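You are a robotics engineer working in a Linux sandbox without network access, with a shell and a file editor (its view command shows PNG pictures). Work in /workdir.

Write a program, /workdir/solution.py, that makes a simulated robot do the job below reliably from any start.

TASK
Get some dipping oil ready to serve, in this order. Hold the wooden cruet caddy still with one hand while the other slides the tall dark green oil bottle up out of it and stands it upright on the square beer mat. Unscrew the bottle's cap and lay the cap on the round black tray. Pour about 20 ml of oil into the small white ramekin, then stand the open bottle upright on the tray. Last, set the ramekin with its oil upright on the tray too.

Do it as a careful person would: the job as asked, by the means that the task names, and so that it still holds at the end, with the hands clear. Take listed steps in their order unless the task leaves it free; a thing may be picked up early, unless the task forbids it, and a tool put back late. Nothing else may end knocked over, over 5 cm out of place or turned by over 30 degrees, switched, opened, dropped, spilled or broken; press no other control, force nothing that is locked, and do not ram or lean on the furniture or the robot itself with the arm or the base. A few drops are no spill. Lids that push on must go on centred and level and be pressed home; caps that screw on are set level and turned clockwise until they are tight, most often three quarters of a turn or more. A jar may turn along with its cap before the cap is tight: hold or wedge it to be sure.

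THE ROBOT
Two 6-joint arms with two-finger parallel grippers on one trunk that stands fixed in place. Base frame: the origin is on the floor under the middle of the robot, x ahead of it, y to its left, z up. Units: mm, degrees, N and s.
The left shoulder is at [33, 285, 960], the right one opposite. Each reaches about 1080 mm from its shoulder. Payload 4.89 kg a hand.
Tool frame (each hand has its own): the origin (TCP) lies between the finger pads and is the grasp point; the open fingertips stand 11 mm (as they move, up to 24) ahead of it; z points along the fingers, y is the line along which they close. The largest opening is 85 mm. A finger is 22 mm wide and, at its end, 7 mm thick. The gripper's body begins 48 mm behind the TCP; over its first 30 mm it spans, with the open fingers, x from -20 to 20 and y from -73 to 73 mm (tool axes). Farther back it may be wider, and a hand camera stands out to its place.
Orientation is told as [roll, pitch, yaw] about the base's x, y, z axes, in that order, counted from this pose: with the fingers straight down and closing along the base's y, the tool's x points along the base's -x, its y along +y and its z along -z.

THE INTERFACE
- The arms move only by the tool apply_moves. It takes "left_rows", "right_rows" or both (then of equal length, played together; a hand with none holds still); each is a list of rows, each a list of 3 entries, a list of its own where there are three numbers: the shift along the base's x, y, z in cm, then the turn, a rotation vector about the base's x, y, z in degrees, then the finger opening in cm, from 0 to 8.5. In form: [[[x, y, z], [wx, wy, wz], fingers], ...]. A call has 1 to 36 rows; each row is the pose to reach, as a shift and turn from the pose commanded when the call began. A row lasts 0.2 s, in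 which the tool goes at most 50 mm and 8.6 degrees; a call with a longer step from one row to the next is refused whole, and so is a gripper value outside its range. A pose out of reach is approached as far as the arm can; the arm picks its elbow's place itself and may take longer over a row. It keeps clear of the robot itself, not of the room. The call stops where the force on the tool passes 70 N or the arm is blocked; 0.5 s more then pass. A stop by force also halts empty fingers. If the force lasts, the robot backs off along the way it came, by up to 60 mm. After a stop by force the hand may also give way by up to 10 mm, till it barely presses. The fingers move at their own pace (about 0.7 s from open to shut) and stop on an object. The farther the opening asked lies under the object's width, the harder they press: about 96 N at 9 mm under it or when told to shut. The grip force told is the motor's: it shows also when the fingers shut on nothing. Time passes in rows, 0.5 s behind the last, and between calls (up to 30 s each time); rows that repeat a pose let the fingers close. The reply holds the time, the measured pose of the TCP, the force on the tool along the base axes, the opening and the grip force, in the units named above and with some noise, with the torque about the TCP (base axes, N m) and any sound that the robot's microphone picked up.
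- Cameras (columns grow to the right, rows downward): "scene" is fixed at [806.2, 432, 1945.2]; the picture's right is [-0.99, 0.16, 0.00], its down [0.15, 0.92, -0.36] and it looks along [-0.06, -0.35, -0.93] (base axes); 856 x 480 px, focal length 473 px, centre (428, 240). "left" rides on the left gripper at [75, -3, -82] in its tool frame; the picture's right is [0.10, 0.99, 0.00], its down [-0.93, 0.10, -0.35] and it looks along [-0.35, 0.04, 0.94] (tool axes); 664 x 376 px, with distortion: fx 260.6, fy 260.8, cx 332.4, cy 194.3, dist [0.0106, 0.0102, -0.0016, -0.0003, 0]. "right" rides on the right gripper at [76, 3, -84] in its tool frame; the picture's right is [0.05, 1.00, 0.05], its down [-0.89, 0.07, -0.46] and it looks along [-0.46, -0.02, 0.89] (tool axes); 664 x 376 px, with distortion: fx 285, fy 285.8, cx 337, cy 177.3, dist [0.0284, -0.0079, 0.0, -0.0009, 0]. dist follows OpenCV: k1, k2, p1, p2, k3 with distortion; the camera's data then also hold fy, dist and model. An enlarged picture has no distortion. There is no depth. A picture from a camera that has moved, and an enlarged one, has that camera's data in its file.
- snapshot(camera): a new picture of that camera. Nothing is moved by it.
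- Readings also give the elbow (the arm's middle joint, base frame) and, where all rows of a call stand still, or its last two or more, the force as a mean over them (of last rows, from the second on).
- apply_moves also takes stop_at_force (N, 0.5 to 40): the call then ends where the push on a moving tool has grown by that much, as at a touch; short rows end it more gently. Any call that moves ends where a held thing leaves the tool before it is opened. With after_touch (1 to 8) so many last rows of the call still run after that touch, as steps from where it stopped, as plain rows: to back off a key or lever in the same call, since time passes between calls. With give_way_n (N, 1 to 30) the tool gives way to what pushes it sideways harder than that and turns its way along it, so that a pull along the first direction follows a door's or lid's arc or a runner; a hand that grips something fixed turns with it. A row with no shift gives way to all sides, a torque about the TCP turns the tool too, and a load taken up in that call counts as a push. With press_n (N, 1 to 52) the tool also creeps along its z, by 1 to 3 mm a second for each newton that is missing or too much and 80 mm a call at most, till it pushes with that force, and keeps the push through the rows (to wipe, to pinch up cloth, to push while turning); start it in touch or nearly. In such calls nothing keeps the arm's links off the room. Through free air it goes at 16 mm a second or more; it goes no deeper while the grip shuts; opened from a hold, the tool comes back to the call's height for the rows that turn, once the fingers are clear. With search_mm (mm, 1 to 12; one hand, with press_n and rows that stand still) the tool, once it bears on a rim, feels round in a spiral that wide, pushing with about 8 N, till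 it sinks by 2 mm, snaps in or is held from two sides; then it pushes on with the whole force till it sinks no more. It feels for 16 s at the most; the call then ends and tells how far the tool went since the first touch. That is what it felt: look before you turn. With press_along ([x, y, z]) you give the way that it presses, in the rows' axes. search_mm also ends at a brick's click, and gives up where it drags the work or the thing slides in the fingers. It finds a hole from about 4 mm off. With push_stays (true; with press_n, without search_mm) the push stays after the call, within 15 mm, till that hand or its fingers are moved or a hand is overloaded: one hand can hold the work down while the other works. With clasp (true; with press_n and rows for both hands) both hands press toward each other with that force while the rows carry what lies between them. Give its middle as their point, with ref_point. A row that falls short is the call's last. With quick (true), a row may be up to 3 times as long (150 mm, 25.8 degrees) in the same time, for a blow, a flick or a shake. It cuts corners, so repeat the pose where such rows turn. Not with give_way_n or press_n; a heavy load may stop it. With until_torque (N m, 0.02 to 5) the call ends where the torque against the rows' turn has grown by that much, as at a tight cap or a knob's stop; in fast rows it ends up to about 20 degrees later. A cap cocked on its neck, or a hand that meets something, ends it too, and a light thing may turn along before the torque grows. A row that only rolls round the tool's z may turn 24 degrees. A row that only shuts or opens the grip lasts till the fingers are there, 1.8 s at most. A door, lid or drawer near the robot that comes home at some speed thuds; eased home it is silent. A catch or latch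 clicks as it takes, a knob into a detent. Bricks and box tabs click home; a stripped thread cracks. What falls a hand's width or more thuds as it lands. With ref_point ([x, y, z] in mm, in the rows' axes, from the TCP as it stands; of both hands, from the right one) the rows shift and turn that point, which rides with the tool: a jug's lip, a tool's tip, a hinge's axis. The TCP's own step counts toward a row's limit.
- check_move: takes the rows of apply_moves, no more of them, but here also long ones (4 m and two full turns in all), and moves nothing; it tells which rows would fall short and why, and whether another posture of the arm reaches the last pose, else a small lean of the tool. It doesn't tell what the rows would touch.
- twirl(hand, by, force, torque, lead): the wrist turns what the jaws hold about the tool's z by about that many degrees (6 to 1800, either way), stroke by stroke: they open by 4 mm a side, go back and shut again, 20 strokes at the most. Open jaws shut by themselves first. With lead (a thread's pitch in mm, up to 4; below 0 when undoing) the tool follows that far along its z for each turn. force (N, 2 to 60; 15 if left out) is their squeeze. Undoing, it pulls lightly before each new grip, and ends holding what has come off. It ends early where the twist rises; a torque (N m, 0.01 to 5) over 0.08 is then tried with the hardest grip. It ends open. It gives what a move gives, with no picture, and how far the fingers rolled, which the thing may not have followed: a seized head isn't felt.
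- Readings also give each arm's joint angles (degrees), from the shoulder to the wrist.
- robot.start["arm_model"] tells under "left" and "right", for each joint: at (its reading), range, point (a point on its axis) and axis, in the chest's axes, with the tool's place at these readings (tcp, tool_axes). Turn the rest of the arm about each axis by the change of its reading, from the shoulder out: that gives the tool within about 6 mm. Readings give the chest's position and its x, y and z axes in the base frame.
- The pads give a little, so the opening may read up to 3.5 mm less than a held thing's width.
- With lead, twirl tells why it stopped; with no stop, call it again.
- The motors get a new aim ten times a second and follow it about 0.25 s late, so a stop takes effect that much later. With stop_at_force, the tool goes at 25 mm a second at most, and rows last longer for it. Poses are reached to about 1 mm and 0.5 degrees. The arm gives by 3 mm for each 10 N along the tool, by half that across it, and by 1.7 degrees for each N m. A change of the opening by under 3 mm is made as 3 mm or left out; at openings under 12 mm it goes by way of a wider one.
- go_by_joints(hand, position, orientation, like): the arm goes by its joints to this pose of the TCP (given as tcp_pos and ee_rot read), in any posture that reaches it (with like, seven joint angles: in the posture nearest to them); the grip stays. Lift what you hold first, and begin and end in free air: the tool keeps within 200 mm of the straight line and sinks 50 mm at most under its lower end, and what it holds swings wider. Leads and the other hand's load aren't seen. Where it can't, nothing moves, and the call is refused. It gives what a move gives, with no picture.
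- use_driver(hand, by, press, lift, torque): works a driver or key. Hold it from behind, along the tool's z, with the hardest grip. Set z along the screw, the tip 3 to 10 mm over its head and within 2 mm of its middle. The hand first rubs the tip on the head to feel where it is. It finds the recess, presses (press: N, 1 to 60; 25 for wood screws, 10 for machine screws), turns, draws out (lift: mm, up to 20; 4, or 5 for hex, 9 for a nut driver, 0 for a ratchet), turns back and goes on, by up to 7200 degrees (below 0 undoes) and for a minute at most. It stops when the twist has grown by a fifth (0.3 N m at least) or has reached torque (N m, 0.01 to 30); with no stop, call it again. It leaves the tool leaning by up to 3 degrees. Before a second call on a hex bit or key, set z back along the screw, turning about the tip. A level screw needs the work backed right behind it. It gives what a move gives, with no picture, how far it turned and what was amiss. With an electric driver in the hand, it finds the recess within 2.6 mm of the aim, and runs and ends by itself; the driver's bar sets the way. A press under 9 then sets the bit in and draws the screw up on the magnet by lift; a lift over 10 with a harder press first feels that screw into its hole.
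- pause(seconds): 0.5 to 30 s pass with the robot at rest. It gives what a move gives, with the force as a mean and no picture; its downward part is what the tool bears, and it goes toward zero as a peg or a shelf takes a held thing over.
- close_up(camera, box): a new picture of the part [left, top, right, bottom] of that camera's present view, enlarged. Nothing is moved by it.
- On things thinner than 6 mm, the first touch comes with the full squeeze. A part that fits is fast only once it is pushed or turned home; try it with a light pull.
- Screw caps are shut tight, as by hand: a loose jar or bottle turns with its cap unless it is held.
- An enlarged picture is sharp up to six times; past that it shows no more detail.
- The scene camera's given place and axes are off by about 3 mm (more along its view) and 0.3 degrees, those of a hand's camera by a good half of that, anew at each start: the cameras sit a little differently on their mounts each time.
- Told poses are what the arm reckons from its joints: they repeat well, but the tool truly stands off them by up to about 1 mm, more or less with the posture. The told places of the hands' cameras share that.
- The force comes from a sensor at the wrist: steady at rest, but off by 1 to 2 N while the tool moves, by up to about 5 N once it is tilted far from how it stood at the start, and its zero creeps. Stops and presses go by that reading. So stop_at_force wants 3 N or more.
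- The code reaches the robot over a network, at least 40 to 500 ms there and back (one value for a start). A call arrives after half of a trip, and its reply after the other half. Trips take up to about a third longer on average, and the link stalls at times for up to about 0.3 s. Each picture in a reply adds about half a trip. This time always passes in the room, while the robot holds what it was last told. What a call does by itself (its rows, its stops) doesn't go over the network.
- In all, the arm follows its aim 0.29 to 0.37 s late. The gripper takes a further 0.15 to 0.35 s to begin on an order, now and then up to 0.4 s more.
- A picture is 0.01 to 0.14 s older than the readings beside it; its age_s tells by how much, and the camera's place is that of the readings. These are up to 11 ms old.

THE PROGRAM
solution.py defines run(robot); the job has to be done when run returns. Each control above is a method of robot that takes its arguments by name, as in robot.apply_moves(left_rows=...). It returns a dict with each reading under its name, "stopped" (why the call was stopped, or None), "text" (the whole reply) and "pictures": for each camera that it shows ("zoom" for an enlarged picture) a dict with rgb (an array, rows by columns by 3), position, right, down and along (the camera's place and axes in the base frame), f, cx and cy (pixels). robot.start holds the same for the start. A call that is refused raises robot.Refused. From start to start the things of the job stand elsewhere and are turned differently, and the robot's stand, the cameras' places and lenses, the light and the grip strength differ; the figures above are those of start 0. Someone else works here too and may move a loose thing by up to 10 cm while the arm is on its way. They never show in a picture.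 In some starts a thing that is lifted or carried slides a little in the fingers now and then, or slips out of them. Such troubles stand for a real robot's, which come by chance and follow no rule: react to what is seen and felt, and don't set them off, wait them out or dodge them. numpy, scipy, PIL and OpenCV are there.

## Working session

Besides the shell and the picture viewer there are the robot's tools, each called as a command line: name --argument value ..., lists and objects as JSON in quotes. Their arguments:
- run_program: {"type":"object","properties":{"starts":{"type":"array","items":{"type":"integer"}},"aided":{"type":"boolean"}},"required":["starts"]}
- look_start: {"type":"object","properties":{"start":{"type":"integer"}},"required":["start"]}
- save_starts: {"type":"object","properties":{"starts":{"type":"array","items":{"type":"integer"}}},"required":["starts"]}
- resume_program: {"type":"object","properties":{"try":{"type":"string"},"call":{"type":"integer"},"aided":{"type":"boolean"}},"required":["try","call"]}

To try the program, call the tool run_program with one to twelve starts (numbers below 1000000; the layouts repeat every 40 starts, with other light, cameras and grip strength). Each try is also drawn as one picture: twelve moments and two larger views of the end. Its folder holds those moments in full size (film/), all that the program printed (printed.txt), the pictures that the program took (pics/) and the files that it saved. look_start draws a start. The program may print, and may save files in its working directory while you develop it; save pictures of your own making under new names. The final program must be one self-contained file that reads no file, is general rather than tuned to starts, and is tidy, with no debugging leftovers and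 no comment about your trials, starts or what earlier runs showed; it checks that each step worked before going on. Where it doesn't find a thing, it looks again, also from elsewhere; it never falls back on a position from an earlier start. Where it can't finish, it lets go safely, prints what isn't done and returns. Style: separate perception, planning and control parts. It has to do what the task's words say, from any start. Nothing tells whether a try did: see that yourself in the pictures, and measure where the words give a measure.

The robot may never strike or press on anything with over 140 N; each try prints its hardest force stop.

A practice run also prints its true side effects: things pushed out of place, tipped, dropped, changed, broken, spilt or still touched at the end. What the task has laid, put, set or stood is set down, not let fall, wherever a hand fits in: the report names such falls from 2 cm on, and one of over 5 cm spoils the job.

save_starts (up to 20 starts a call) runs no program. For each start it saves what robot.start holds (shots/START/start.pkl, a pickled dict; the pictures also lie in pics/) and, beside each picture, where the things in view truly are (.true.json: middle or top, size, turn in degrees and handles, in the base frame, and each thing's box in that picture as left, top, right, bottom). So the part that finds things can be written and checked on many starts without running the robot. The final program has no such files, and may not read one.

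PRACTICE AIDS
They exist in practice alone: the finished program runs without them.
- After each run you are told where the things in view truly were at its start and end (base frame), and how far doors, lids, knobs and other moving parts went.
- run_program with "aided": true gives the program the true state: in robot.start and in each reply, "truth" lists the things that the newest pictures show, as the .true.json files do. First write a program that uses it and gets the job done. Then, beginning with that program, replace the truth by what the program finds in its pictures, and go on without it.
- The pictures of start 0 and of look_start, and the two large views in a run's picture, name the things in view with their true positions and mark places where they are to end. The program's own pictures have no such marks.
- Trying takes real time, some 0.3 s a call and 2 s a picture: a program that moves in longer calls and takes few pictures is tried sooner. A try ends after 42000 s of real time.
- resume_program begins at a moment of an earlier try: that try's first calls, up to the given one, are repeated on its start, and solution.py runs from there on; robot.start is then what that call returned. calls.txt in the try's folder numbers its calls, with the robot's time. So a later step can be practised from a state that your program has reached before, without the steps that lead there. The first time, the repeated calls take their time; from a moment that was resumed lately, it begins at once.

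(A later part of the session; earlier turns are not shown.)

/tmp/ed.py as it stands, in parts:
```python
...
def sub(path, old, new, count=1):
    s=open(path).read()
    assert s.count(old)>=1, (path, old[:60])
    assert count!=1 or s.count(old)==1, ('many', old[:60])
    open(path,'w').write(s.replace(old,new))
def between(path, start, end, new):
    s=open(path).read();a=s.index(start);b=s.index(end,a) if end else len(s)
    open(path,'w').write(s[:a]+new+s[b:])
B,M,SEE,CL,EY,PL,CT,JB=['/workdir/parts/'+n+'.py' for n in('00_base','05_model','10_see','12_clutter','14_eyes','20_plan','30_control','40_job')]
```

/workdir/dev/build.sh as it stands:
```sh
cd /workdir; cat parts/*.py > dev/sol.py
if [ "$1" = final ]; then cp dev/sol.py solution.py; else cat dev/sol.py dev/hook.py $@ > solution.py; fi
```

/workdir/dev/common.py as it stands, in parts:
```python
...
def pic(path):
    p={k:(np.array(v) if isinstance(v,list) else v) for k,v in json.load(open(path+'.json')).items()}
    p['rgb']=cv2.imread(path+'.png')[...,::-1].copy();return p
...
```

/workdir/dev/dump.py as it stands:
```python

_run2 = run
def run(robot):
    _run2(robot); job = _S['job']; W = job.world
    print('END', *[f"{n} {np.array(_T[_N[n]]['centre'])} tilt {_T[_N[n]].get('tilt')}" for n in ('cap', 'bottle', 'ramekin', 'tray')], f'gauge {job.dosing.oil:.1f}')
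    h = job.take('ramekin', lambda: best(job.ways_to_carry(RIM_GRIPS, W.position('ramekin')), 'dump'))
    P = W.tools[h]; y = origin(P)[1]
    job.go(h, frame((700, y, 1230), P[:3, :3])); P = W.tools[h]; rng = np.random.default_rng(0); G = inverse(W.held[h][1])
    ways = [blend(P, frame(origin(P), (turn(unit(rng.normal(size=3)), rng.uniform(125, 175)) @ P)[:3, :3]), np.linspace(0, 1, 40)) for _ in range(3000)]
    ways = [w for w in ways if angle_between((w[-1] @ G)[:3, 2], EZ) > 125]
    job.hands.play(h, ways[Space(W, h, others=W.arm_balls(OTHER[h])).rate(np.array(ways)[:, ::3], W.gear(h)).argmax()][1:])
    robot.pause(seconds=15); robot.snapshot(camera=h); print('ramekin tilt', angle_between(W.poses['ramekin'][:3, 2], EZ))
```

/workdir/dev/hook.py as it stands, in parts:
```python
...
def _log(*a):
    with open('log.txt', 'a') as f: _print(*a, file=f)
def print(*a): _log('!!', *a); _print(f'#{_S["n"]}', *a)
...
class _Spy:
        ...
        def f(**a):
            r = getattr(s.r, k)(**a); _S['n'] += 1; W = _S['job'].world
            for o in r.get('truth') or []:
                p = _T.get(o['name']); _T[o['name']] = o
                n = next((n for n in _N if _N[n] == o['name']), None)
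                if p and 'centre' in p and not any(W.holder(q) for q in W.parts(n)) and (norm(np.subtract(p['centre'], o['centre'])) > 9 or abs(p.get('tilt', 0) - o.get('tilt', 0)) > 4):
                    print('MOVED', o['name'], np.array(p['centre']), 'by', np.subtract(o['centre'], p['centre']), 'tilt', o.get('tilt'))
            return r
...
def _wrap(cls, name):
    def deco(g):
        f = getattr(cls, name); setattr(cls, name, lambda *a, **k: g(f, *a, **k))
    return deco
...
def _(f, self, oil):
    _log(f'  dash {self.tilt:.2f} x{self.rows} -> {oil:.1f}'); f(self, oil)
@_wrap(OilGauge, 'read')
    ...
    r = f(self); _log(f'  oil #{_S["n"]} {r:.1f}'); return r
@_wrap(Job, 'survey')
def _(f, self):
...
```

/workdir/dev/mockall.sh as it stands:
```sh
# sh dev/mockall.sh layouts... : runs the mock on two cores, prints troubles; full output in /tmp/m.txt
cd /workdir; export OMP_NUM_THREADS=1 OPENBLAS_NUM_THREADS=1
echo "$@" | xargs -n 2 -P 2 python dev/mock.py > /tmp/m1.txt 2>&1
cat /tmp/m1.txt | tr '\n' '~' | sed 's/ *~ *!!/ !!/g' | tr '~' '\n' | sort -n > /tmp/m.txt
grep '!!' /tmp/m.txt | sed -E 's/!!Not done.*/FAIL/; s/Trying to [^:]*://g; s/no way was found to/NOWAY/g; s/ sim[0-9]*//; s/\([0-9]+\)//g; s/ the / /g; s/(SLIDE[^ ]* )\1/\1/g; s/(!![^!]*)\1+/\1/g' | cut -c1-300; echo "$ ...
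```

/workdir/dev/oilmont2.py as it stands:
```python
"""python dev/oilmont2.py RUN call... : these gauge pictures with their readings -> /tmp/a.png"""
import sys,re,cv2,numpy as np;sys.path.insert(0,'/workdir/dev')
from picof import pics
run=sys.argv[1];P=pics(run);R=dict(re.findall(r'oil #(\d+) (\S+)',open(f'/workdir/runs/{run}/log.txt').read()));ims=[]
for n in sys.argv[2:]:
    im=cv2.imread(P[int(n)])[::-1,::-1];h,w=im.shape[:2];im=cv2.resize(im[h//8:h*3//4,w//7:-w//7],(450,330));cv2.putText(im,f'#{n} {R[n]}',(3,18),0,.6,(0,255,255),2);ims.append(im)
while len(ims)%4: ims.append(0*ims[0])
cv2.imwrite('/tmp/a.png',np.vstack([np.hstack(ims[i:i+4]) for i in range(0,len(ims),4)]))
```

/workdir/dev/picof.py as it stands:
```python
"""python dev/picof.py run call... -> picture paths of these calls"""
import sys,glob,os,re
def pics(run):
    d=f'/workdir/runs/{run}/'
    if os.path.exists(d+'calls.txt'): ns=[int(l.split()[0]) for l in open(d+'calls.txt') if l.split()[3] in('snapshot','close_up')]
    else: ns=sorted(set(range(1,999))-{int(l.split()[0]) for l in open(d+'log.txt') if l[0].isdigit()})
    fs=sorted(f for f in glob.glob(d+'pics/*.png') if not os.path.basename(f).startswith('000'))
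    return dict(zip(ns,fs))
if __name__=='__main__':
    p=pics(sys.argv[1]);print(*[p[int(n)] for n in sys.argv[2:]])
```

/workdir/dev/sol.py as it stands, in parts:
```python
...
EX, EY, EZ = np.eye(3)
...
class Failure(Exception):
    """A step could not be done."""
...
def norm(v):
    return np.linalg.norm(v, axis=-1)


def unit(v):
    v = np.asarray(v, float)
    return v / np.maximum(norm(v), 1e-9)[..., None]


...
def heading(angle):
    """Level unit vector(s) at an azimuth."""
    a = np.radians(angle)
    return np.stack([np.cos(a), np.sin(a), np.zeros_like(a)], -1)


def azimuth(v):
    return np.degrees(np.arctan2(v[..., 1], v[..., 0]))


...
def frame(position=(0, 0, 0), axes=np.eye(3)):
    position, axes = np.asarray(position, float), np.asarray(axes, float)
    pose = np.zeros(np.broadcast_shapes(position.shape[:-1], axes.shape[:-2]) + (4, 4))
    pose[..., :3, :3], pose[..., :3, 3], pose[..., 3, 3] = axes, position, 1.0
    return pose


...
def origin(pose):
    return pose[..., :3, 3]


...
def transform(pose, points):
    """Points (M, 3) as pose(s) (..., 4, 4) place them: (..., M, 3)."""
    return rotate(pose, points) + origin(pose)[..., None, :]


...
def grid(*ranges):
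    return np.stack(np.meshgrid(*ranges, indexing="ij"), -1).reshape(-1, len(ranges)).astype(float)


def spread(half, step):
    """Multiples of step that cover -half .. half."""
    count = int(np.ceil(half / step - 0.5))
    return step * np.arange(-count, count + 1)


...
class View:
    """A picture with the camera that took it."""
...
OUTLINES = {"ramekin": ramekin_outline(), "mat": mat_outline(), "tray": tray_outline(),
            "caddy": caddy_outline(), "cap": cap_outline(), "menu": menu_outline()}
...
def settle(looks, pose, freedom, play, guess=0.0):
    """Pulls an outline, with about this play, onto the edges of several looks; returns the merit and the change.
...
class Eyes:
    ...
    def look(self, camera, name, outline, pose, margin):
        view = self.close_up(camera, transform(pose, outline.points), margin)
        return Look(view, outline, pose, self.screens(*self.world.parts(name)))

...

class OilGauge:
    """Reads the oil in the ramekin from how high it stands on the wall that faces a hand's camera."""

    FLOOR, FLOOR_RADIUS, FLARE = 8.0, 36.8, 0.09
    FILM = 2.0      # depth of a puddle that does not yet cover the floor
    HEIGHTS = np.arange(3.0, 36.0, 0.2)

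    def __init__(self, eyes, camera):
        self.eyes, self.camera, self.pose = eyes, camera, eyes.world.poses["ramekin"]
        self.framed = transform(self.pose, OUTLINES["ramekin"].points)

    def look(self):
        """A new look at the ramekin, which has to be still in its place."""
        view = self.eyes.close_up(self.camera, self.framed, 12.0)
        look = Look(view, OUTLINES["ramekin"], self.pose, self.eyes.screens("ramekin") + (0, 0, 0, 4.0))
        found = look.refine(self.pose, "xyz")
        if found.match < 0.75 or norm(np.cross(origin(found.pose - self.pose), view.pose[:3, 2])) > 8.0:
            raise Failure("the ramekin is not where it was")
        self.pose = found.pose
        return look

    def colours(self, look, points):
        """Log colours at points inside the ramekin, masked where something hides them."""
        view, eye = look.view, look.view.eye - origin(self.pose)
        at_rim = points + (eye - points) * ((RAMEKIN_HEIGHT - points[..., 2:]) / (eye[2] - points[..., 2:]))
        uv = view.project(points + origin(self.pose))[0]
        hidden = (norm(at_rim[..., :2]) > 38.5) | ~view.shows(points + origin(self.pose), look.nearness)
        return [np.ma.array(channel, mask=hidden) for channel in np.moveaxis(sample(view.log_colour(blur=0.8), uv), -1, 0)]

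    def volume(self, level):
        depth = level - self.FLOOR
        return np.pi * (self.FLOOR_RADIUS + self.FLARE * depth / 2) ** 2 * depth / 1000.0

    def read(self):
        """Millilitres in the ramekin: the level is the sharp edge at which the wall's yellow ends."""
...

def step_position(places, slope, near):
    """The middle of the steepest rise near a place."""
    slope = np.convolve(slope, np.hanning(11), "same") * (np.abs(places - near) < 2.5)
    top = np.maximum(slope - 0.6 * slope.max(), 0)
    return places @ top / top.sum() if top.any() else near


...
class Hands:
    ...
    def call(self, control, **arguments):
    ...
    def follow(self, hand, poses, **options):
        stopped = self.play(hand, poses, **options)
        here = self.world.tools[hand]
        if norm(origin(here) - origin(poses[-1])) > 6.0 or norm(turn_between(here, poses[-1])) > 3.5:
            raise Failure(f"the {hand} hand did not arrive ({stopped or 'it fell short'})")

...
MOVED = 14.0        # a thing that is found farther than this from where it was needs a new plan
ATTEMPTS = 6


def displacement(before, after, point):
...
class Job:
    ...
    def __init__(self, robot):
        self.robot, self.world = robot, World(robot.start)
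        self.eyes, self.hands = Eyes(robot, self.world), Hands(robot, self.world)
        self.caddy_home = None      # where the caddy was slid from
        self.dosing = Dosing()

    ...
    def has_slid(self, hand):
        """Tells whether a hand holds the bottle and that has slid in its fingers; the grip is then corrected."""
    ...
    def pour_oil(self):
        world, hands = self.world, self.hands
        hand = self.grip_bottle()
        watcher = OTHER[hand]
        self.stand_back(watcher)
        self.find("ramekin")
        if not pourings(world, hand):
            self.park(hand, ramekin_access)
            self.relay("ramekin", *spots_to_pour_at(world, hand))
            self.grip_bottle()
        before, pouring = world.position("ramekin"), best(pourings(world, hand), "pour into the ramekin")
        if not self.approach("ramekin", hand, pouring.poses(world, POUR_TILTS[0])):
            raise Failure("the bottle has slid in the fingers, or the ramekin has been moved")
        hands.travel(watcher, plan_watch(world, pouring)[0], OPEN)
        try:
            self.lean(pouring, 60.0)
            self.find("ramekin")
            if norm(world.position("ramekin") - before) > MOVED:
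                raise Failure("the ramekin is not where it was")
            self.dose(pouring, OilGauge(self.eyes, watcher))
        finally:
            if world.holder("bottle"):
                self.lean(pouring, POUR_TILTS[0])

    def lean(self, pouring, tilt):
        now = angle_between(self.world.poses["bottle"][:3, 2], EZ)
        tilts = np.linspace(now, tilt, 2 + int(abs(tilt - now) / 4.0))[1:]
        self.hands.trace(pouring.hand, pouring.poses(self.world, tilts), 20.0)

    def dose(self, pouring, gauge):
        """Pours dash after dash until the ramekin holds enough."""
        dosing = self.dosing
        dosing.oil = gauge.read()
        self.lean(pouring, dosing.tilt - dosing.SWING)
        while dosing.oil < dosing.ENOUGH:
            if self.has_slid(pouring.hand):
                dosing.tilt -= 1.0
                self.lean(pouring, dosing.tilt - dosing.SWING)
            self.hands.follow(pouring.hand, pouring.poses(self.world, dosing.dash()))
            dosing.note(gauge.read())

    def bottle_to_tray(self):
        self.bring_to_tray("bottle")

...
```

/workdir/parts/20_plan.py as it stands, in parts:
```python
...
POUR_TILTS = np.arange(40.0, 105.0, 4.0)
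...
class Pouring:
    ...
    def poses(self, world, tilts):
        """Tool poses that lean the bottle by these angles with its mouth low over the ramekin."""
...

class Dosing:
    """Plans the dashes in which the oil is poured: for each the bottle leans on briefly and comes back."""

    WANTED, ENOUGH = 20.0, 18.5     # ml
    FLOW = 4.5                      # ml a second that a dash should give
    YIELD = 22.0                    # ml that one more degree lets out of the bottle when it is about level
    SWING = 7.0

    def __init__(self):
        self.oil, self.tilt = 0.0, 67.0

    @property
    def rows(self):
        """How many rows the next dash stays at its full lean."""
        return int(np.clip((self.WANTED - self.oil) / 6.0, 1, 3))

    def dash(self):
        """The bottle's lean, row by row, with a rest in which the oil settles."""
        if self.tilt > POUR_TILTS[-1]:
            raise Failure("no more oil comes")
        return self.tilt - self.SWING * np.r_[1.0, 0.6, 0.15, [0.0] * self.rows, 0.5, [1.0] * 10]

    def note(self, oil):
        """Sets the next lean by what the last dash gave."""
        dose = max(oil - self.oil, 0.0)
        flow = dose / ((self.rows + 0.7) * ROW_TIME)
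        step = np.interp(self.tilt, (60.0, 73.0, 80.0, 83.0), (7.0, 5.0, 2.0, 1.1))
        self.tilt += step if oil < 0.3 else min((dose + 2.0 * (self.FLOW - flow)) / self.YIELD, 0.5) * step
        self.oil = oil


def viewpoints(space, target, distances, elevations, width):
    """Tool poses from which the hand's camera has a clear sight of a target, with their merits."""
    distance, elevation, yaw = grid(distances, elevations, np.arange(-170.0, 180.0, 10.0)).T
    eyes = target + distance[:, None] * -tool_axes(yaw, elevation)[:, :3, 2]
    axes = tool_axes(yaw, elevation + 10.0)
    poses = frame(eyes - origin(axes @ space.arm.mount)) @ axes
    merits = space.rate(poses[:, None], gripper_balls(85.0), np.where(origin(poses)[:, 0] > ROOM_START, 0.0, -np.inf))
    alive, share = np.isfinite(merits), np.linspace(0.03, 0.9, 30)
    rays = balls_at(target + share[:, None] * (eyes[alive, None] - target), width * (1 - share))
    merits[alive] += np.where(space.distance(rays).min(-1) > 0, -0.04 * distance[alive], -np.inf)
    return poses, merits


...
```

```bash
cd /workdir && cat dev/t10.py
```

```text
"""offline gauge: python dev/t10.py run"""
import sys,re,time;sys.path.insert(0,'/workdir/dev')
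from common import *
from picof import pics
import sol as S,os
for run in sys.argv[1:]:
    txt=open(f'runs/{run}/'+('log.txt' if os.path.exists(f'runs/{run}/log.txt') else 'printed.txt')).read()
    calls=[(int(a),float(b)) for a,b in re.findall(r'oil #(\d+) (\S+)',txt)]
    if not calls: continue
    p=np.array(re.findall(r'see ramekin.*?\[(.*?)\]',txt[:txt.index('oil #')])[-1].split(),float);P=pics(run)
    class E:
        class world: poses={'ramekin':S.frame(p)}
        def screens(s,*a): return S.NO_BALLS
        def close_up(s,*a): return S.View('x',pic(P[k][:-4]))
    g=S.OilGauge(E(),'x');out=[];t=time.time()
    for k,old in calls: out.append(f'{g.read():.1f}'+(f'({old})' if old else ''))
    print(run,f'{(time.time()-t)/len(calls):.2f}s',*out)
```

```bash
cd /workdir && cat > dev/t30.py <<'E'
"""film yellowness per gauge picture -> /tmp/film_RUN.pkl"""
import sys,re,pickle;sys.path.insert(0,'/workdir/dev')
from common import *
from picof import pics
import sol as S,os
for run in sys.argv[1:]:
    txt=open(f'runs/{run}/log.txt').read()
    calls=[(int(a),float(b)) for a,b in re.findall(r'oil #(\d+) (\S+)',txt)]
    if not calls: continue
    dash={int(a):(float(b),int(c)) for a,b,c in re.findall(r'oil #(\d+) \S+\n(?:  settle.*\n)?  dash (\S+) x(\d)',txt)}
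    p=np.array(re.findall(r'see ramekin.*?\[(.*?)\]',txt[:txt.index('oil #')])[-1].split(),float);P=pics(run)
    class E:
        class world: poses={'ramekin':S.frame(p)}
        def screens(s,*a): return S.NO_BALLS
        def close_up(s,*a): return S.View('x',pic(P[k][:-4]))
    g=S.OilGauge(E(),'x');out=[]
    first=next((i for i,c in enumerate(calls) if c[1]>0),None)
    if first is None: continue
    floor=S.grid(S.spread(36.0,1.5),S.spread(36.0,1.5),[g.FLOOR]);floor=floor[S.norm(floor[:,:2])<g.FLOOR_RADIUS-1.0]
    for k,old in calls[max(first-2,0):]:
        try: look=g.look()
        except S.Failure: continue
        out.append((k,old,dash.get(k),np.ma.stack(g.colours(look,floor)),S.unit(look.view.eye-p)[2]))
    pickle.dump(out,open(f'/tmp/film_{run}.pkl','wb'))
    e=out[0][3]
    print(run,f'sin {out[0][4]:.2f} empty',np.exp(e.mean(1)).round().data-12)
    print('   ',*[f'{old}:{100*((c[1]-c[2])-(e[1]-e[2])).mean():.0f}'+(f'<{d[0]}x{d[1]}>' if d else '') for k,old,d,c,_ in out],flush=True)
E
(python dev/t30.py 035_start168 035_start177 033_start168 033_start172 033_start174 > /tmp/o1 2>&1 &  python dev/t30.py 035_start181 033_start177 033_start179 033_start180 > /tmp/o2 2>&1; wait); cat /tmp/o1 /tmp/o2 | fold -w 230
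```

```text
035_start168 sin 0.67 empty [111.  86.  66.]
    0.0:0<91.5x3> 0.0:-0<92.6x3> 2.2:6<93.7x3> 7.9:20 6.6:19 7.9:21 7.7:22<93.97x2> 7.4:23 8.2:25 8.9:23 8.1:26<93.66x2> 8.3:28 6.7:20 8.7:29 7.8:25<94.07x1> 9.4:31 8.2:33 8.2:32 8.5:34<93.52x2> 8.5:35 8.1:32 8.6:35 8.6:35<93.87x1
> 8.6:39 9.2:39 10.1:39 10.2:40<94.31x1> 8.6:41 8.9:38 8.9:38 8.9:38<94.36x1> 14.0:44 14.3:44 16.1:22 16.1:22<94.81x1> 16.1:22 16.1:22 16.0:22 16.2:22<93.51x1> 16.1:22 16.1:22 16.0:22 16.1:22<93.93x1> 15.1:48 15.2:48 17.0:22 17.0:
22<94.38x1> 20.0:54 20.7:25 20.8:25 21.0:25<94.63x1>
035_start177 sin 0.66 empty [83. 71. 60.]
    0.0:0<90.4x3> 0.0:0<91.5x3> 4.3:14 3.8:15 4.2:16 4.3:16<92.6x3> 6.6:19 7.4:20 7.6:21 7.7:22<92.69x2> 7.1:24 8.0:27 8.1:29 7.2:26<92.67x2> 8.1:36 8.2:34 7.9:33 7.8:33<93.12x2> 8.6:44 8.2:43 8.6:44 8.2:42<93.49x2> 10.8:51 10.7:4
9 11.4:49 11.5:50<93.89x1> 12.2:50 14.9:19 15.0:19 15.0:19<93.54x1> 15.2:19 15.4:19 15.4:19 15.3:19<93.14x1> 13.3:51 13.5:51 15.5:19 15.6:19<93.5x1> 13.3:53 15.9:19 16.0:20 15.9:19<93.89x1> 14.4:60 17.8:20 17.9:20 17.8:21<94.25x1>
 16.5:65 19.8:21 19.8:21 19.8:21<94.25x1>
033_start168 sin 0.66 empty [112.  87.  67.]
    0.0:0<90.6x3> 0.0:0<91.7x3> 0.5:3<92.8x3> 2.8:9<93.21x3> 5.0:12<93.46x2> 7.8:18<93.62x2> 8.1:24<93.69x2> 8.5:27<94.1x1> 8.1:31<94.45x1> 25.7:66<94.9x1>
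033_start172 sin 0.66 empty [125. 111.  93.]
    0.0:0<91.23x3> 0.0:-1<92.33x3> 3.5:7<93.43x3> 7.6:17<93.58x2> 8.3:21<93.48x2> 7.6:20<93.83x1> 8.5:33<94.28x2> 8.7:41<94.62x1> 13.0:50<94.03x1> 15.5:18<92.44x1> 15.5:19<92.27x1> 15.5:19<91.72x1> 15.4:18<92.17x1> 15.4:19<92.62x1
> 15.5:18<92.07x1> 15.7:20<92.5x1> 15.4:18<91.89x1> 15.3:18<92.34x1> 14.1:50<92.79x1> 16.0:19<92.24x1> 15.9:18<92.23x1> 15.9:18<92.68x1> 16.0:18<93.12x1> 14.7:49<93.55x1> 16.1:57<94.0x1> 16.9:58<94.12x1> 21.4:22<94.35x1>
033_start174 sin 0.67 empty [101.  83.  75.]
    0.0:0<89.3x3> 0.0:-0<90.4x3> 4.2:11<91.5x3> 7.8:20<91.59x2> 8.3:22<91.56x2> 8.2:22<91.94x1> 8.2:24<92.39x1> 7.2:25<92.84x1> 15.0:64<93.29x2> 14.4:66<92.68x1> 16.6:70<93.13x1> 20.0:23<93.06x1>
035_start181 sin 0.75 empty [89. 74. 47.]
    0.0:0<88.7x3> 0.0:1<89.8x3> 6.5:22 7.3:23 7.1:23 7.1:23<90.9x3> 6.8:22 6.3:20 7.2:22 6.7:22<89.75x2> 7.0:21 7.2:22 7.1:22 7.2:22<90.2x2> 6.6:20 6.8:22 6.8:22 6.9:22<90.58x2> 7.3:22 7.4:22 7.3:22 7.4:22<91.03x2> 6.6:21 7.1:22 6
.8:22 6.9:21<91.42x2> 6.2:21 6.0:20 7.5:24 7.3:24<91.87x2> 7.3:30 7.5:29 7.9:29 7.9:31<92.26x2> 8.4:43 8.4:43 8.0:41 8.3:42<92.63x2> 8.3:45 8.2:45 8.4:48 8.4:47<93.02x1> 18.3:65 20.7:21 20.7:21 20.6:21<93.44x1>
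033_start177 sin 0.66 empty [77. 66. 57.]
    0.0:0<89.3x3> 0.0:0<90.4x3> 0.5:4<91.5x3> 2.7:11<91.91x3> 5.5:18<92.17x2> 6.7:20<92.24x2> 8.6:28<92.53x2> 6.6:27<92.73x1> 8.6:46<93.18x2> 10.7:49<93.37x1> 12.2:47<93.29x1> 12.1:50<93.38x1> 12.4:55<93.83x1> 15.7:64<94.19x1> 16.
6:66<93.84x1> 25.5:23<94.07x1>
033_start179 sin 0.66 empty [110.  83.  65.]
    1.9:0 2.0:-0<67.0x3> 1.9:-0<69.39x2> 2.0:0<71.66x3> 2.1:-0<72.77x3> 2.0:-0<74.8x2> 2.0:-0<76.53x3> 1.7:-0<76.95x3> 1.8:-0<78.3x3> 2.0:-0<79.4x3> 1.8:-0<80.29x3> 2.0:-0<81.08x3> 1.9:-0<81.74x3> 1.9:-0<82.35x3> 2.0:-1<82.88x3> 1
.8:-1<83.34x3> 2.0:-1<83.79x3> 2.1:-1<84.23x3> 1.9:-1<84.67x2> 1.9:-1<85.12x3> 1.8:-1<85.57x3> 1.8:-1<86.02x3> 1.9:-1<86.47x3> 1.8:-1<86.91x3> 1.8:-1<86.36x3> 1.8:-1<86.81x3> 1.8:-1<87.26x3> 1.8:-1<87.71x3> 1.6:-1<88.16x3> 1.8:-2<
88.61x3> 1.6:-2<89.05x3> 1.7:-2<89.5x3> 1.8:-2<89.94x3> 1.8:-2<90.38x3> 1.8:-2<90.83x3> 2.3:-1<91.28x3> 2.6:-0<91.68x2> 2.5:-1<92.09x2> 5.1:5<92.54x2> 8.2:17<92.64x2> 7.8:16<92.66x1> 8.1:26<93.11x2> 8.5:48<93.52x1> 14.5:58<93.87x1
> 16.7:20<92.86x1> 16.7:21<92.78x1> 15.4:65<93.22x1> 21.0:24<93.67x1>
033_start180 sin 0.66 empty [119. 101.  81.]
    0.0:0<90.9x3> 0.0:0<92.0x3> 8.0:30<93.1x3> 7.9:32<92.87x1> 8.6:51<93.32x2> 14.4:60<93.67x1> 16.9:24<92.7x1> 16.8:24<92.53x1> 14.9:63<92.98x1> 16.4:68<93.43x1> 20.6:26<93.53x1>
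```

```bash
cd /workdir && cp -r parts /tmp/parts_before_tint && cat dev/ed.py && grep -n -i -B2 -A12 "OilGauge" dev/mock.py | head -60; grep -n "ROW_TIME" parts/*.py; cat parts/30_control.py
```

```text
import re
def sub(path, old, new, count=1):
    s=open(path).read()
    assert s.count(old)>=1, (path, old[:60])
    assert count!=1 or s.count(old)==1, ('many', old[:60])
    open(path,'w').write(s.replace(old,new))
def between(path, start, end, new):
    s=open(path).read();a=s.index(start);b=s.index(end,a) if end else len(s)
    open(path,'w').write(s[:a]+new+s[b:])
B,M,SEE,CL,EY,PL,CT,JB=['/workdir/parts/'+n+'.py' for n in('00_base','05_model','10_see','12_clutter','14_eyes','20_plan','30_control','40_job')]
71-            if S.angle_between(s.e.world.poses['bottle'][:3,2],S.EZ)>83 or s.v: s.v+=3
72-            return s.v
73:    S.OilGauge=G
74-    def close_on(self,hand): grip=self.grips[hand];R.block[hand]=grip.width;orig['close_on'](self,hand);log.append(f'{hand[0].upper()}+{grip.thing[:3]}({self.world.arms[hand].leeway(self.world.arms[hand].posture(R.P[hand])[0]):.0f})')
75-    def lower(self,hand,drop): self.trace(hand,[S.slide(S.EZ,-drop)@R.P[hand]]);log.append(f'{hand[0].upper()}-({self.world.arms[hand].leeway(self.world.arms[hand].posture(R.P[hand])[0]):.0f})');return 0.
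76-    def release(self,hand): R.block[hand]=0;orig['release'](self,hand)
77-    def best(o,w):
78-        b=orig['best'](o,w)
79-        if w.startswith('draw'): log.append(f'm{b.merit:.0f} lean{S.angle_between((b.path[-1]@S.inverse(b.grip.pose))[:3,2],S.EZ):.0f}')
80-        if w.startswith('slide'): c=b.path[[0,-1]]@S.inverse(b.grip.pose);log.append(f'SLIDE({S.norm(S.origin(c[1]-c[0])):.0f},{S.turn_between(*c)[2]:.0f})')
81-        return b
82-    S.Hands.close=close_on;S.Hands.lower=lower;S.Hands.release=release;S.best=best
83-    S.print=lambda *a:log.append('\n     !!'+' '.join(a)) if not a[0].startswith('Done') else None
84-    t=time.time()
85-    try: S.run(R)
parts/20_plan.py:13:ROW_TIME = 0.2
parts/20_plan.py:604:        flow = dose / ((self.rows + 0.7) * ROW_TIME)
# =============================================================================
# Control
# =============================================================================

MAX_ROWS, ROW_SHIFT, ROW_TURN, CALL_TURN = 36, 48.0, 8.2, 165.0
OPEN = 85.0


def eased(waypoints, step, step_angle):
    """Poses along the legs between waypoints that start and end each leg slowly."""
    poses = []
    for leg in zip(waypoints[:-1], waypoints[1:]):
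        fine, at = line(leg, step / 4, step_angle / 4), 0
        while at < len(fine) - 1:
            at += min(4, 1 + at, (len(fine) - at) // 2)
            poses.append(fine[at])
    return np.array(poses)


class Hands:
    """Moves the hands and keeps the world's picture of them up to date."""

    def __init__(self, robot, world):
        self.robot, self.world, self.reply = robot, world, robot.start
        self.fingers = {hand: OPEN for hand in HANDS}
        self.grips = {}     # hand -> grip, from its way in until it has drawn back

    def call(self, control, **arguments):
        self.reply = getattr(self.robot, control)(**arguments)
        self.world.update(self.reply)
        for hand, (name, _) in list(self.world.held.items()):
            if self.world.openings[hand] < max(0.35 * self.grips[hand].width, self.fingers[hand] + 1.0):
                self.world.let_go(hand)
                self.world.dropped.add(name)
                raise Failure(f"the {name} slipped out of the {hand} hand")
        return self.reply["stopped"]

    def play(self, hand, poses, **options):
        """Sends a hand through poses, one to a row; returns why it stopped early, if it did."""
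        poses = line([self.world.tools[hand], *poses], ROW_SHIFT, ROW_TURN)[1:]
        while len(poses):
            here = self.world.tools[hand]
            count = np.argmax(np.r_[norm(turn_between(here, poses[:MAX_ROWS])) > CALL_TURN, True])
            part, poses = poses[:count], poses[count:]
            rows = [[(shift / 10).tolist(), spin.tolist(), self.fingers[hand] / 10]
                    for shift, spin in zip(origin(part) - origin(here), turn_between(here, part))]
            stopped = self.call("apply_moves", **{hand + "_rows": rows}, **options)
            if stopped and "blocked" in stopped:
                self.world.note_obstacle(hand, np.array([here, *part]))
                raise Failure(f"the {hand} arm is blocked")
            if stopped:
                return stopped
        return None

    def follow(self, hand, poses, **options):
        stopped = self.play(hand, poses, **options)
        here = self.world.tools[hand]
        if norm(origin(here) - origin(poses[-1])) > 6.0 or norm(turn_between(here, poses[-1])) > 3.5:
            raise Failure(f"the {hand} hand did not arrive ({stopped or 'it fell short'})")

    def trace(self, hand, path, step=10.0, rest=0, **options):
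        """Follows a path closely, from where the hand is, and rests at its end for some rows."""
        fine = line([self.world.tools[hand], *path], step / 8, 0.5)
        self.follow(hand, [*fine[::-8][::-1], *[fine[-1]] * rest], **options)

    def way_to(self, hand, goal, gear, short_of):
        space = Space(self.world, hand, others=self.world.arm_balls(OTHER[hand]))
        way = Router(space, self.world.tools[hand], goal, gear).find()
        return cut_short(space, way, gear, short_of) if short_of else way

    def travel(self, hand, goal, opening, short_of=None):
        """Takes a free hand to a pose by a clear way, and its fingers to an opening."""
        self.fingers[hand] = min(opening, self.fingers[hand])
        gear = np.vstack([gripper_balls(opening), gripper_balls(self.fingers[hand])])
        self.follow(hand, eased(self.way_to(hand, goal, gear, short_of), 44.0, 7.5))
        if opening > self.fingers[hand]:
            self.set_fingers(hand, opening)

    def carry(self, hand, goal, leg, short_of=None):
        """Takes a load to a pose by a clear way, pausing after each leg of up to this length."""
        for pose in line(self.way_to(hand, goal, self.world.gear(hand), short_of), leg, leg / 3)[1:]:
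            self.follow(hand, eased([self.world.tools[hand], pose], 32.0, 6.0))
            yield

    def set_fingers(self, hand, opening):
        self.fingers[hand] = opening
        self.play(hand, [self.world.tools[hand]] * 2)

    def reach_in(self, stance, force):
        self.grips[stance.hand] = stance.grip
        self.trace(stance.hand, stance.way_in[::6], 5.0, stop_at_force=force)

    def close(self, hand):
        grip = self.grips[hand]
        self.set_fingers(hand, 0.0)
        if not -4.5 < self.world.openings[hand] - grip.width < 4.0:
            raise Failure(f"the {hand} hand missed the {grip.thing}")
        self.hold(hand)

    def hold(self, hand):
        self.world.held[hand] = self.grips[hand].thing, self.grips[hand].pose
        self.world.dropped.discard(self.grips[hand].thing)
        self.world.update(self.reply)

    def note_slide(self, hand, pose):
        self.grips[hand] = replace(self.grips[hand], pose=inverse(pose) @ self.world.tools[hand])
        self.hold(hand)

    def lower(self, hand, drop):
        """Lowers a load that is expected to land after drop until it is felt to; returns how much sooner it did."""
        name, floor, last = self.grips[hand].thing, origin(self.world.tools[hand])[2] - drop, np.inf
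        for _ in range(4):
            left = origin(self.world.tools[hand])[2] - floor
            heights = np.r_[np.arange(left - 4.0, 8.0, -4.0), np.arange(min(left - 1.5, 8.0), -32.0, -1.5)]
            if not self.play(hand, slide(EZ, heights - left) @ self.world.tools[hand], stop_at_force=4.0):
                break
            left = origin(self.world.tools[hand])[2] - floor
            if left < 6.0 or last - left < 2.0:
                self.note_slide(hand, slide(EZ, -left) @ self.world.poses[name])
                return left
            last = left
        raise Failure(f"the {name} did not land")

    def release(self, hand):
        """Opens the fingers and draws the hand straight back."""
        grip = self.grips.pop(hand)
        self.world.let_go(hand)
        self.set_fingers(hand, grip.opening)
        self.trace(hand, [self.world.tools[hand] @ slide(EZ, -grip.reach)], 14.0)

    def unscrew(self, hand):
        """Turns the cap between the fingers until it comes off; tells whether it did."""
        for _ in range(3):
            self.call("twirl", hand=hand, by=-900.0, force=30.0, torque=2.5, lead=-3.0)
            holding = self.world.openings[hand] < CAP_GRIP.width + 1.5
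            self.fingers[hand] = CAP_GRIP.width + (-5.0 if holding else 8.0)
            if holding:
                return self.world.openings[hand] > CAP_GRIP.width - 4.5
        return False
```

```bash
cd /workdir && cat > /tmp/e.py <<'E'
import sys;sys.path.insert(0,'/workdir/dev')
from ed import *
between(EY,'class OilGauge:','    def look(self):\n        """A new look at the ramekin','''class OilGauge:
    """Reads the oil in the ramekin with a hand's camera: a film by its colour, a pool by its level."""

    FLOOR, FLOOR_RADIUS, FLARE = 8.0, 36.8, 0.09
    HEIGHTS = np.arange(3.0, 36.0, 0.2)
    TINT = 30.0                 # ml for each unit by which the floor's log colour gets yellower
    FAINTEST, THICKEST = 0.7, 15.0      # the films that can be told by their colour, in ml

    def __init__(self, eyes):
        self.eyes, self.camera, self.pose = eyes, None, None
        self.bare, self.wet = np.inf, False     # how yellow the floor is without oil; whether any has been seen

    def aim(self, camera):
        self.camera, self.pose = camera, self.eyes.world.poses["ramekin"]
        self.bare = self.bare if self.wet else np.inf

''')
sub(EY,'self.eyes.close_up(self.camera, self.framed, 12.0)','self.eyes.close_up(self.camera, transform(self.pose, OUTLINES["ramekin"].points), 12.0)')
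between(EY,'    def volume(self, level):','\n\ndef step_position','''    def pool(self, look):
        """Millilitres by the level, which is the sharp edge at which the far wall's yellow ends."""
        radii = self.FLOOR_RADIUS + self.FLARE * (self.HEIGHTS - self.FLOOR)
        around = heading(azimuth(origin(self.pose) - look.view.eye) + np.arange(-45.0, 45.0, 0.5))
        _, green, blue = self.colours(look, radii[:, None, None] * around + self.HEIGHTS[:, None, None] * EZ)
        white = np.ma.median((green - blue)[self.HEIGHTS > 22.0])
        yellow = (np.ma.median(green - blue, 1) - white).filled(0.0)
        level = self.HEIGHTS[np.argmin(yellow > max(0.12, 0.35 * yellow[:10].mean()))]
        if level < self.FLOOR + 1.0:
            return 0.0
        depth = step_position(self.HEIGHTS, np.gradient(blue, axis=0).mean(1).filled(0.0), level) - self.FLOOR
        return np.pi * (self.FLOOR_RADIUS + self.FLARE * depth / 2) ** 2 * depth / 1000.0

    def read(self):
        """Millilitres in the ramekin."""
        look, floor = self.look(), grid(spread(36.0, 1.5), spread(36.0, 1.5), [self.FLOOR])
        _, green, blue = self.colours(look, floor[norm(floor[:, :2]) < self.FLOOR_RADIUS - 1.0])
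        if not green.count():
            raise Failure("the ramekin's floor is hidden")
        yellow = np.mean(green - blue)
        film = self.TINT * (yellow - self.bare)
        self.wet = self.wet or film > self.FAINTEST
        if not self.wet:
            self.bare = yellow
            return 0.0
        return max(np.clip(film, 0.0, self.THICKEST), self.pool(look))
''')
between(PL,'class Dosing:','\n\ndef viewpoints','''class Dosing:
    """Plans the dashes in which the oil is poured: for each the bottle leans on briefly and comes back."""

    WANTED, ENOUGH, DOSE = 20.0, 18.0, 3.5      # ml
    YIELD = 10.0    # ml that one more degree lets out over many dashes
    GAIN = 6.0      # ml that one more degree adds to a single dash
    SWING = 7.0

    def __init__(self):
        self.oil, self.tilt = 0.0, 67.0

    def dash(self):
        """The bottle's lean, row by row."""
        if self.tilt > POUR_TILTS[-1]:
            raise Failure("no more oil comes")
        return self.tilt - self.SWING * np.array([1.0, 0.6, 0.15, 0.0, 0.5, 1.0, 1.0, 1.0])

    def note(self, oil):
        """Sets the next lean by what the last dash gave."""
        dose, wanted = max(oil - self.oil, 0.0), min(self.WANTED - oil, self.DOSE)
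        if oil < 1.0:
            self.tilt += np.interp(self.tilt, (60.0, 73.0, 80.0, 83.0), (7.0, 5.0, 2.2, 1.4))
        else:
            self.tilt += dose / self.YIELD + (wanted - dose) / self.GAIN
        self.oil = oil
''')
sub(PL,'ROW_TIME = 0.2\n','')
sub(JB,'self.dosing = Dosing()','self.dosing, self.gauge = Dosing(), OilGauge(self.eyes)')
sub(JB,'            self.dose(pouring, OilGauge(self.eyes, watcher))','            self.gauge.aim(watcher)\n            self.dose(pouring)')
between(JB,'    def dose(self, pouring, gauge):','    def bottle_to_tray','''    def dose(self, pouring):
        """Pours dash after dash until the ramekin holds enough."""
        dosing = self.dosing
        dosing.oil = self.gauge.read()
        self.lean(pouring, dosing.tilt - dosing.SWING)
        while dosing.oil < dosing.ENOUGH:
            if self.has_slid(pouring.hand):
                dosing.tilt -= 0.7
                self.lean(pouring, dosing.tilt - dosing.SWING)
            self.hands.follow(pouring.hand, pouring.poses(self.world, dosing.dash()))
            self.hands.call("pause", seconds=SETTLING_TIME if dosing.oil else 1.5)
            dosing.note(self.gauge.read())

''')
sub(JB,'ATTEMPTS = 6\n','ATTEMPTS = 6\nSETTLING_TIME = 8.0     # seconds in which a pool of oil comes to rest\n')
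E
python /tmp/e.py && sed -n 62,73p dev/mock.py && sed -n 5,18p parts/20_plan.py && sed -i "s/g=S.OilGauge(E(),'x');/g=S.OilGauge(E());g.aim('x');/" dev/t10.py && sh dev/build.sh && (python dev/t10.py 033_start179 024_start102 024_start105 024_start110 > /tmp/o1 2>&1 & python dev/t10.py 035_start181 024_start112 024_start121 032_start161 032_start162 > /tmp/o2 2>&1; wait); cat /tmp/o1 /tmp/o2 | sed 's/ 0.0 0.0/ ./g' | fold -w 230
```

```text
        for h in S.HANDS: job.stand_back(h)
    def locate(e,n,*a):
        if not e.world.holder(n): e.world.poses[n]=S.frame((*rng.normal(0,1.,2),0))@e.world.poses[n]
        return [1]
    S.Job.survey=survey;S.Eyes.locate=locate
    S.Eyes.bottle_slide=lambda *a:None
    class G:
        def __init__(s,e,c,*a): s.v=0;s.e=e;W=e.world;r=S.origin(W.tools[c]@W.arms[c].mount)-W.position('ramekin');log.append(f'watch({S.norm(r):.0f},{90-S.angle_between(r,S.EZ):.0f},{S.wrap(S.azimuth(r)-S.azimuth(W.position("bottle")-W.position("ramekin"))):.0f})')
        def read(s):
            if S.angle_between(s.e.world.poses['bottle'][:3,2],S.EZ)>83 or s.v: s.v+=3
            return s.v
    S.OilGauge=G
FAR = 45.0                  # clearances are not told apart beyond this
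LEAST_CLEARANCE, ROUTE_CLEARANCE, ARM_GAP, LINK_PADDING = 2.0, 22.0, 16.0, 6.0
ROOM_START = 350.0          # from here on ahead, the arms keep between the sides of the work
MAX_OVERREACH = 90.0        # or, where they have to, go this far past them
MAX_JOINT_STEP = 30.0
MAX_STRETCH = 1060.0        # from the foot of an arm to a thing on the table
MAX_STRAY = 105.0           # how far someone may move a thing while an arm is on its way to it
LIFT = 36.0


def joint_steps(angles):
    return np.abs(np.diff(angles, axis=-2, prepend=angles[..., :1, :])).max(-1)


033_start179 0.02s 0.0(1.9) 0.0(2.0) 0.0(1.9) 0.0(2.0) 0.0(2.1) 0.0(2.0) 0.0(2.0) 0.0(1.7) 0.0(1.8) 0.0(2.0) 0.0(1.8) 0.0(2.0) 0.0(1.9) 0.0(1.9) 0.0(2.0) 0.0(1.8) 0.0(2.0) 0.0(2.1) 0.0(1.9) 0.0(1.9) 0.0(1.8) 0.0(1.8) 0.0(1.9) 0.0(
1.8) 0.0(1.8) 0.0(1.8) 0.0(1.8) 0.0(1.8) 0.0(1.6) 0.0(1.8) 0.0(1.6) 0.0(1.7) 0.0(1.8) 0.0(1.8) 0.0(1.8) 0.0(2.3) 0.0(2.6) 0.0(2.5) 1.7(5.1) 5.5(8.2) 4.9(7.8) 7.9(8.1) 14.7(8.5) 15.0(14.5) 16.6(16.7) 16.5(16.7) 15.3(15.4) 20.9(21.0
)
035_start181 0.03s . 0.8 1.1 1.2 1.2 1.2 1.0 1.2 1.0 1.3 1.3 1.1 1.4 7.8(6.5) 8.1(7.3) 8.0(7.1) 8.0(7.1) 7.6(6.8) 7.0(6.3) 7.6(7.2) 7.6(6.7) 7.5(7.0) 7.8(7.2) 7.8(7.1) 7.8(7.2) 7.3(6.6) 7.6(6.8) 7.6(6.8) 7.6(6.9) 7.6(7.3) 7.7(7.4)
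 7.8(7.3) 7.8(7.4) 7.4(6.6) 7.7(7.1) 7.6(6.8) 7.3(6.9) 7.5(6.2) 7.0(6.0) 8.2(7.5) 8.2(7.3) 10.0(7.3) 9.9(7.5) 10.0(7.9) 10.5(7.9) 14.0(8.4) 14.2(8.4) 13.5(8.0) 13.7(8.3) 14.7(8.3) 14.7(8.2) 15.0(8.4) 15.0(8.4) 18.1(18.3) 20.6(20.7
) 20.4(20.7) 20.5(20.6)
032_start161 0.03s . . . . . . . 0.0 6.0(7.8) 4.9(6.1) 11.5(11.1) 12.3(11.2) 15.3(15.6) 15.9(16.1) 16.5(16.8) 17.0(17.2) 20.1(20.4)
032_start162 0.03s . . . . . . . 4.2(6.4) 5.1(7.8) 5.5(7.8) 6.7(7.8) 10.4(8.3) 12.8(9.0) 13.3(13.1) 13.9(13.1) 15.0(14.3) 18.4(18.4) 18.3(18.3) 18.4(18.4) 18.2(18.2) 15.2(15.2) 20.1(20.1)
```

```bash
cd /workdir && cat > /tmp/e.py <<'E'
import sys;sys.path.insert(0,'/workdir/dev')
from ed import *
sub(EY,'''    TINT = 30.0                 # ml for each unit by which the floor's log colour gets yellower
    FAINTEST, THICKEST = 0.7, 15.0      # the films that can be told by their colour, in ml''','''    TINT = 30.0                         # ml for each unit by which the floor's log colour gets yellower
    FAINTEST, THICKEST = 2.0, 15.0      # ml of the films that can be told by their colour''')
between(EY,'        film = self.TINT * (yellow - self.bare)','\n\ndef step_position','''        oil = max(np.clip(self.TINT * (yellow - self.bare), 0.0, self.THICKEST), self.pool(look))
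        self.wet = self.wet or oil > self.FAINTEST
        if self.wet:
            return oil
        self.bare = yellow
        return 0.0
''')
sub(PL,'''        if oil < 1.0:
            self.tilt += np.interp(self.tilt, (60.0, 73.0, 80.0, 83.0), (7.0, 5.0, 2.2, 1.4))
        else:
            self.tilt += dose / self.YIELD + (wanted - dose) / self.GAIN
''','''        if oil:
            self.tilt += dose / self.YIELD + (wanted - dose) / self.GAIN
        else:
            self.tilt += np.interp(self.tilt, (60.0, 73.0, 80.0, 83.0), (7.0, 5.0, 2.2, 1.2))
''')
sub('/workdir/dev/mock.py',"def __init__(s,e,c,*a): s.v=0;s.e=e;W=e.world;","def __init__(s,e): s.v=0;s.e=e\n        def aim(s,c): W=s.e.world;")
sub('/workdir/dev/hook.py',"x{self.rows} ->","x1 ->")
sub('/workdir/dev/hook.py',"@_wrap(Job, 'survey')","@_wrap(Job, 'dose')\ndef _(f, self, p): _log('  pouring', p); f(self, p)\n@_wrap(Job, 'survey')")
E
python /tmp/e.py && sh dev/build.sh dev/dump.py && python dev/t10.py 035_start181 033_start179 033_start168 031_start163 026_start104| sed 's/ 0.0 0.0/ ./g' | cut -c1-200 && sh dev/mockall.sh 0 1 | cut -c1-250
```

```text
035_start181 0.03s . . . . . . . 6.4(6.5) 6.7(7.3) 6.6(7.1) 6.6(7.1) 6.2(6.8) 5.6(6.3) 6.2(7.2) 6.2(6.7) 6.1(7.0) 6.4(7.2) 6.4(7.1) 6.4(7.2) 5.9(6.6) 6.2(6.8) 6.2(6.8) 6.2(6.9) 6.2(7.3) 6.4(7.4) 6.4(7
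033_start179 0.03s 0.0(1.9) 0.0(2.0) 0.0(1.9) 0.0(2.0) 0.0(2.1) 0.0(2.0) 0.0(2.0) 0.0(1.7) 0.0(1.8) 0.0(2.0) 0.0(1.8) 0.0(2.0) 0.0(1.9) 0.0(1.9) 0.0(2.0) 0.0(1.8) 0.0(2.0) 0.0(2.1) 0.0(1.9) 0.0(1.9) 0
033_start168 0.03s . . . . . . . . 0.0(0.5) 0.0(2.8) 0.0(5.0) 0.0(7.8) 0.0(8.1) 8.4(8.5) 2.0(8.1) 25.6(25.7)
031_start163 0.03s . . . . . . 0.0(0.2) 4.4(6.4) 6.9(8.4) 6.2(7.8) 11.2(8.3) 13.9(13.7) 14.9(12.7) 14.3(14.4) 15.0(14.2) 15.7(15.9) 20.0(20.2)
026_start104 0.04s . . . . . . . 2.7(3.2) 5.4(7.2) 6.4(8.0) 6.2(7.8) 11.3(8.6) 12.1(8.6) 15.8(15.7) 16.7(16.6) 16.8(16.7) 15.5(15.4) 17.3(17.2) 15.1(15.1) 21.1(21.1)
0 troubled, 0 failed of 2
```

```bash
cd /workdir && cat > /tmp/e.py <<'E'
import sys;sys.path.insert(0,'/workdir/dev')
from ed import *
sub(EY,'        self.bare = yellow\n','        self.bare = min(yellow, self.bare + 0.02)       # follows the shadows as they shift\n')
E
python /tmp/e.py && sh dev/build.sh dev/dump.py && python dev/t10.py 035_start181 033_start168 | sed 's/ 0.0 0.0/ ./g' | cut -c1-160
```

```text
035_start181 0.03s . . . . . . . 6.4(6.5) 6.7(7.3) 6.6(7.1) 6.6(7.1) 6.2(6.8) 5.6(6.3) 6.2(7.2) 6.2(6.7) 6.1(7.0) 6.4(7.2) 6.4(7.1) 6.4(7.2) 5.9(6.6) 6.2(6.8) 6
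033_start168 0.03s . . . . . . . . 0.0(0.5) 0.0(2.8) 2.4(5.0) 4.2(7.8) 6.0(8.1) 8.4(8.5) 8.0(8.1) 25.6(25.7)
```

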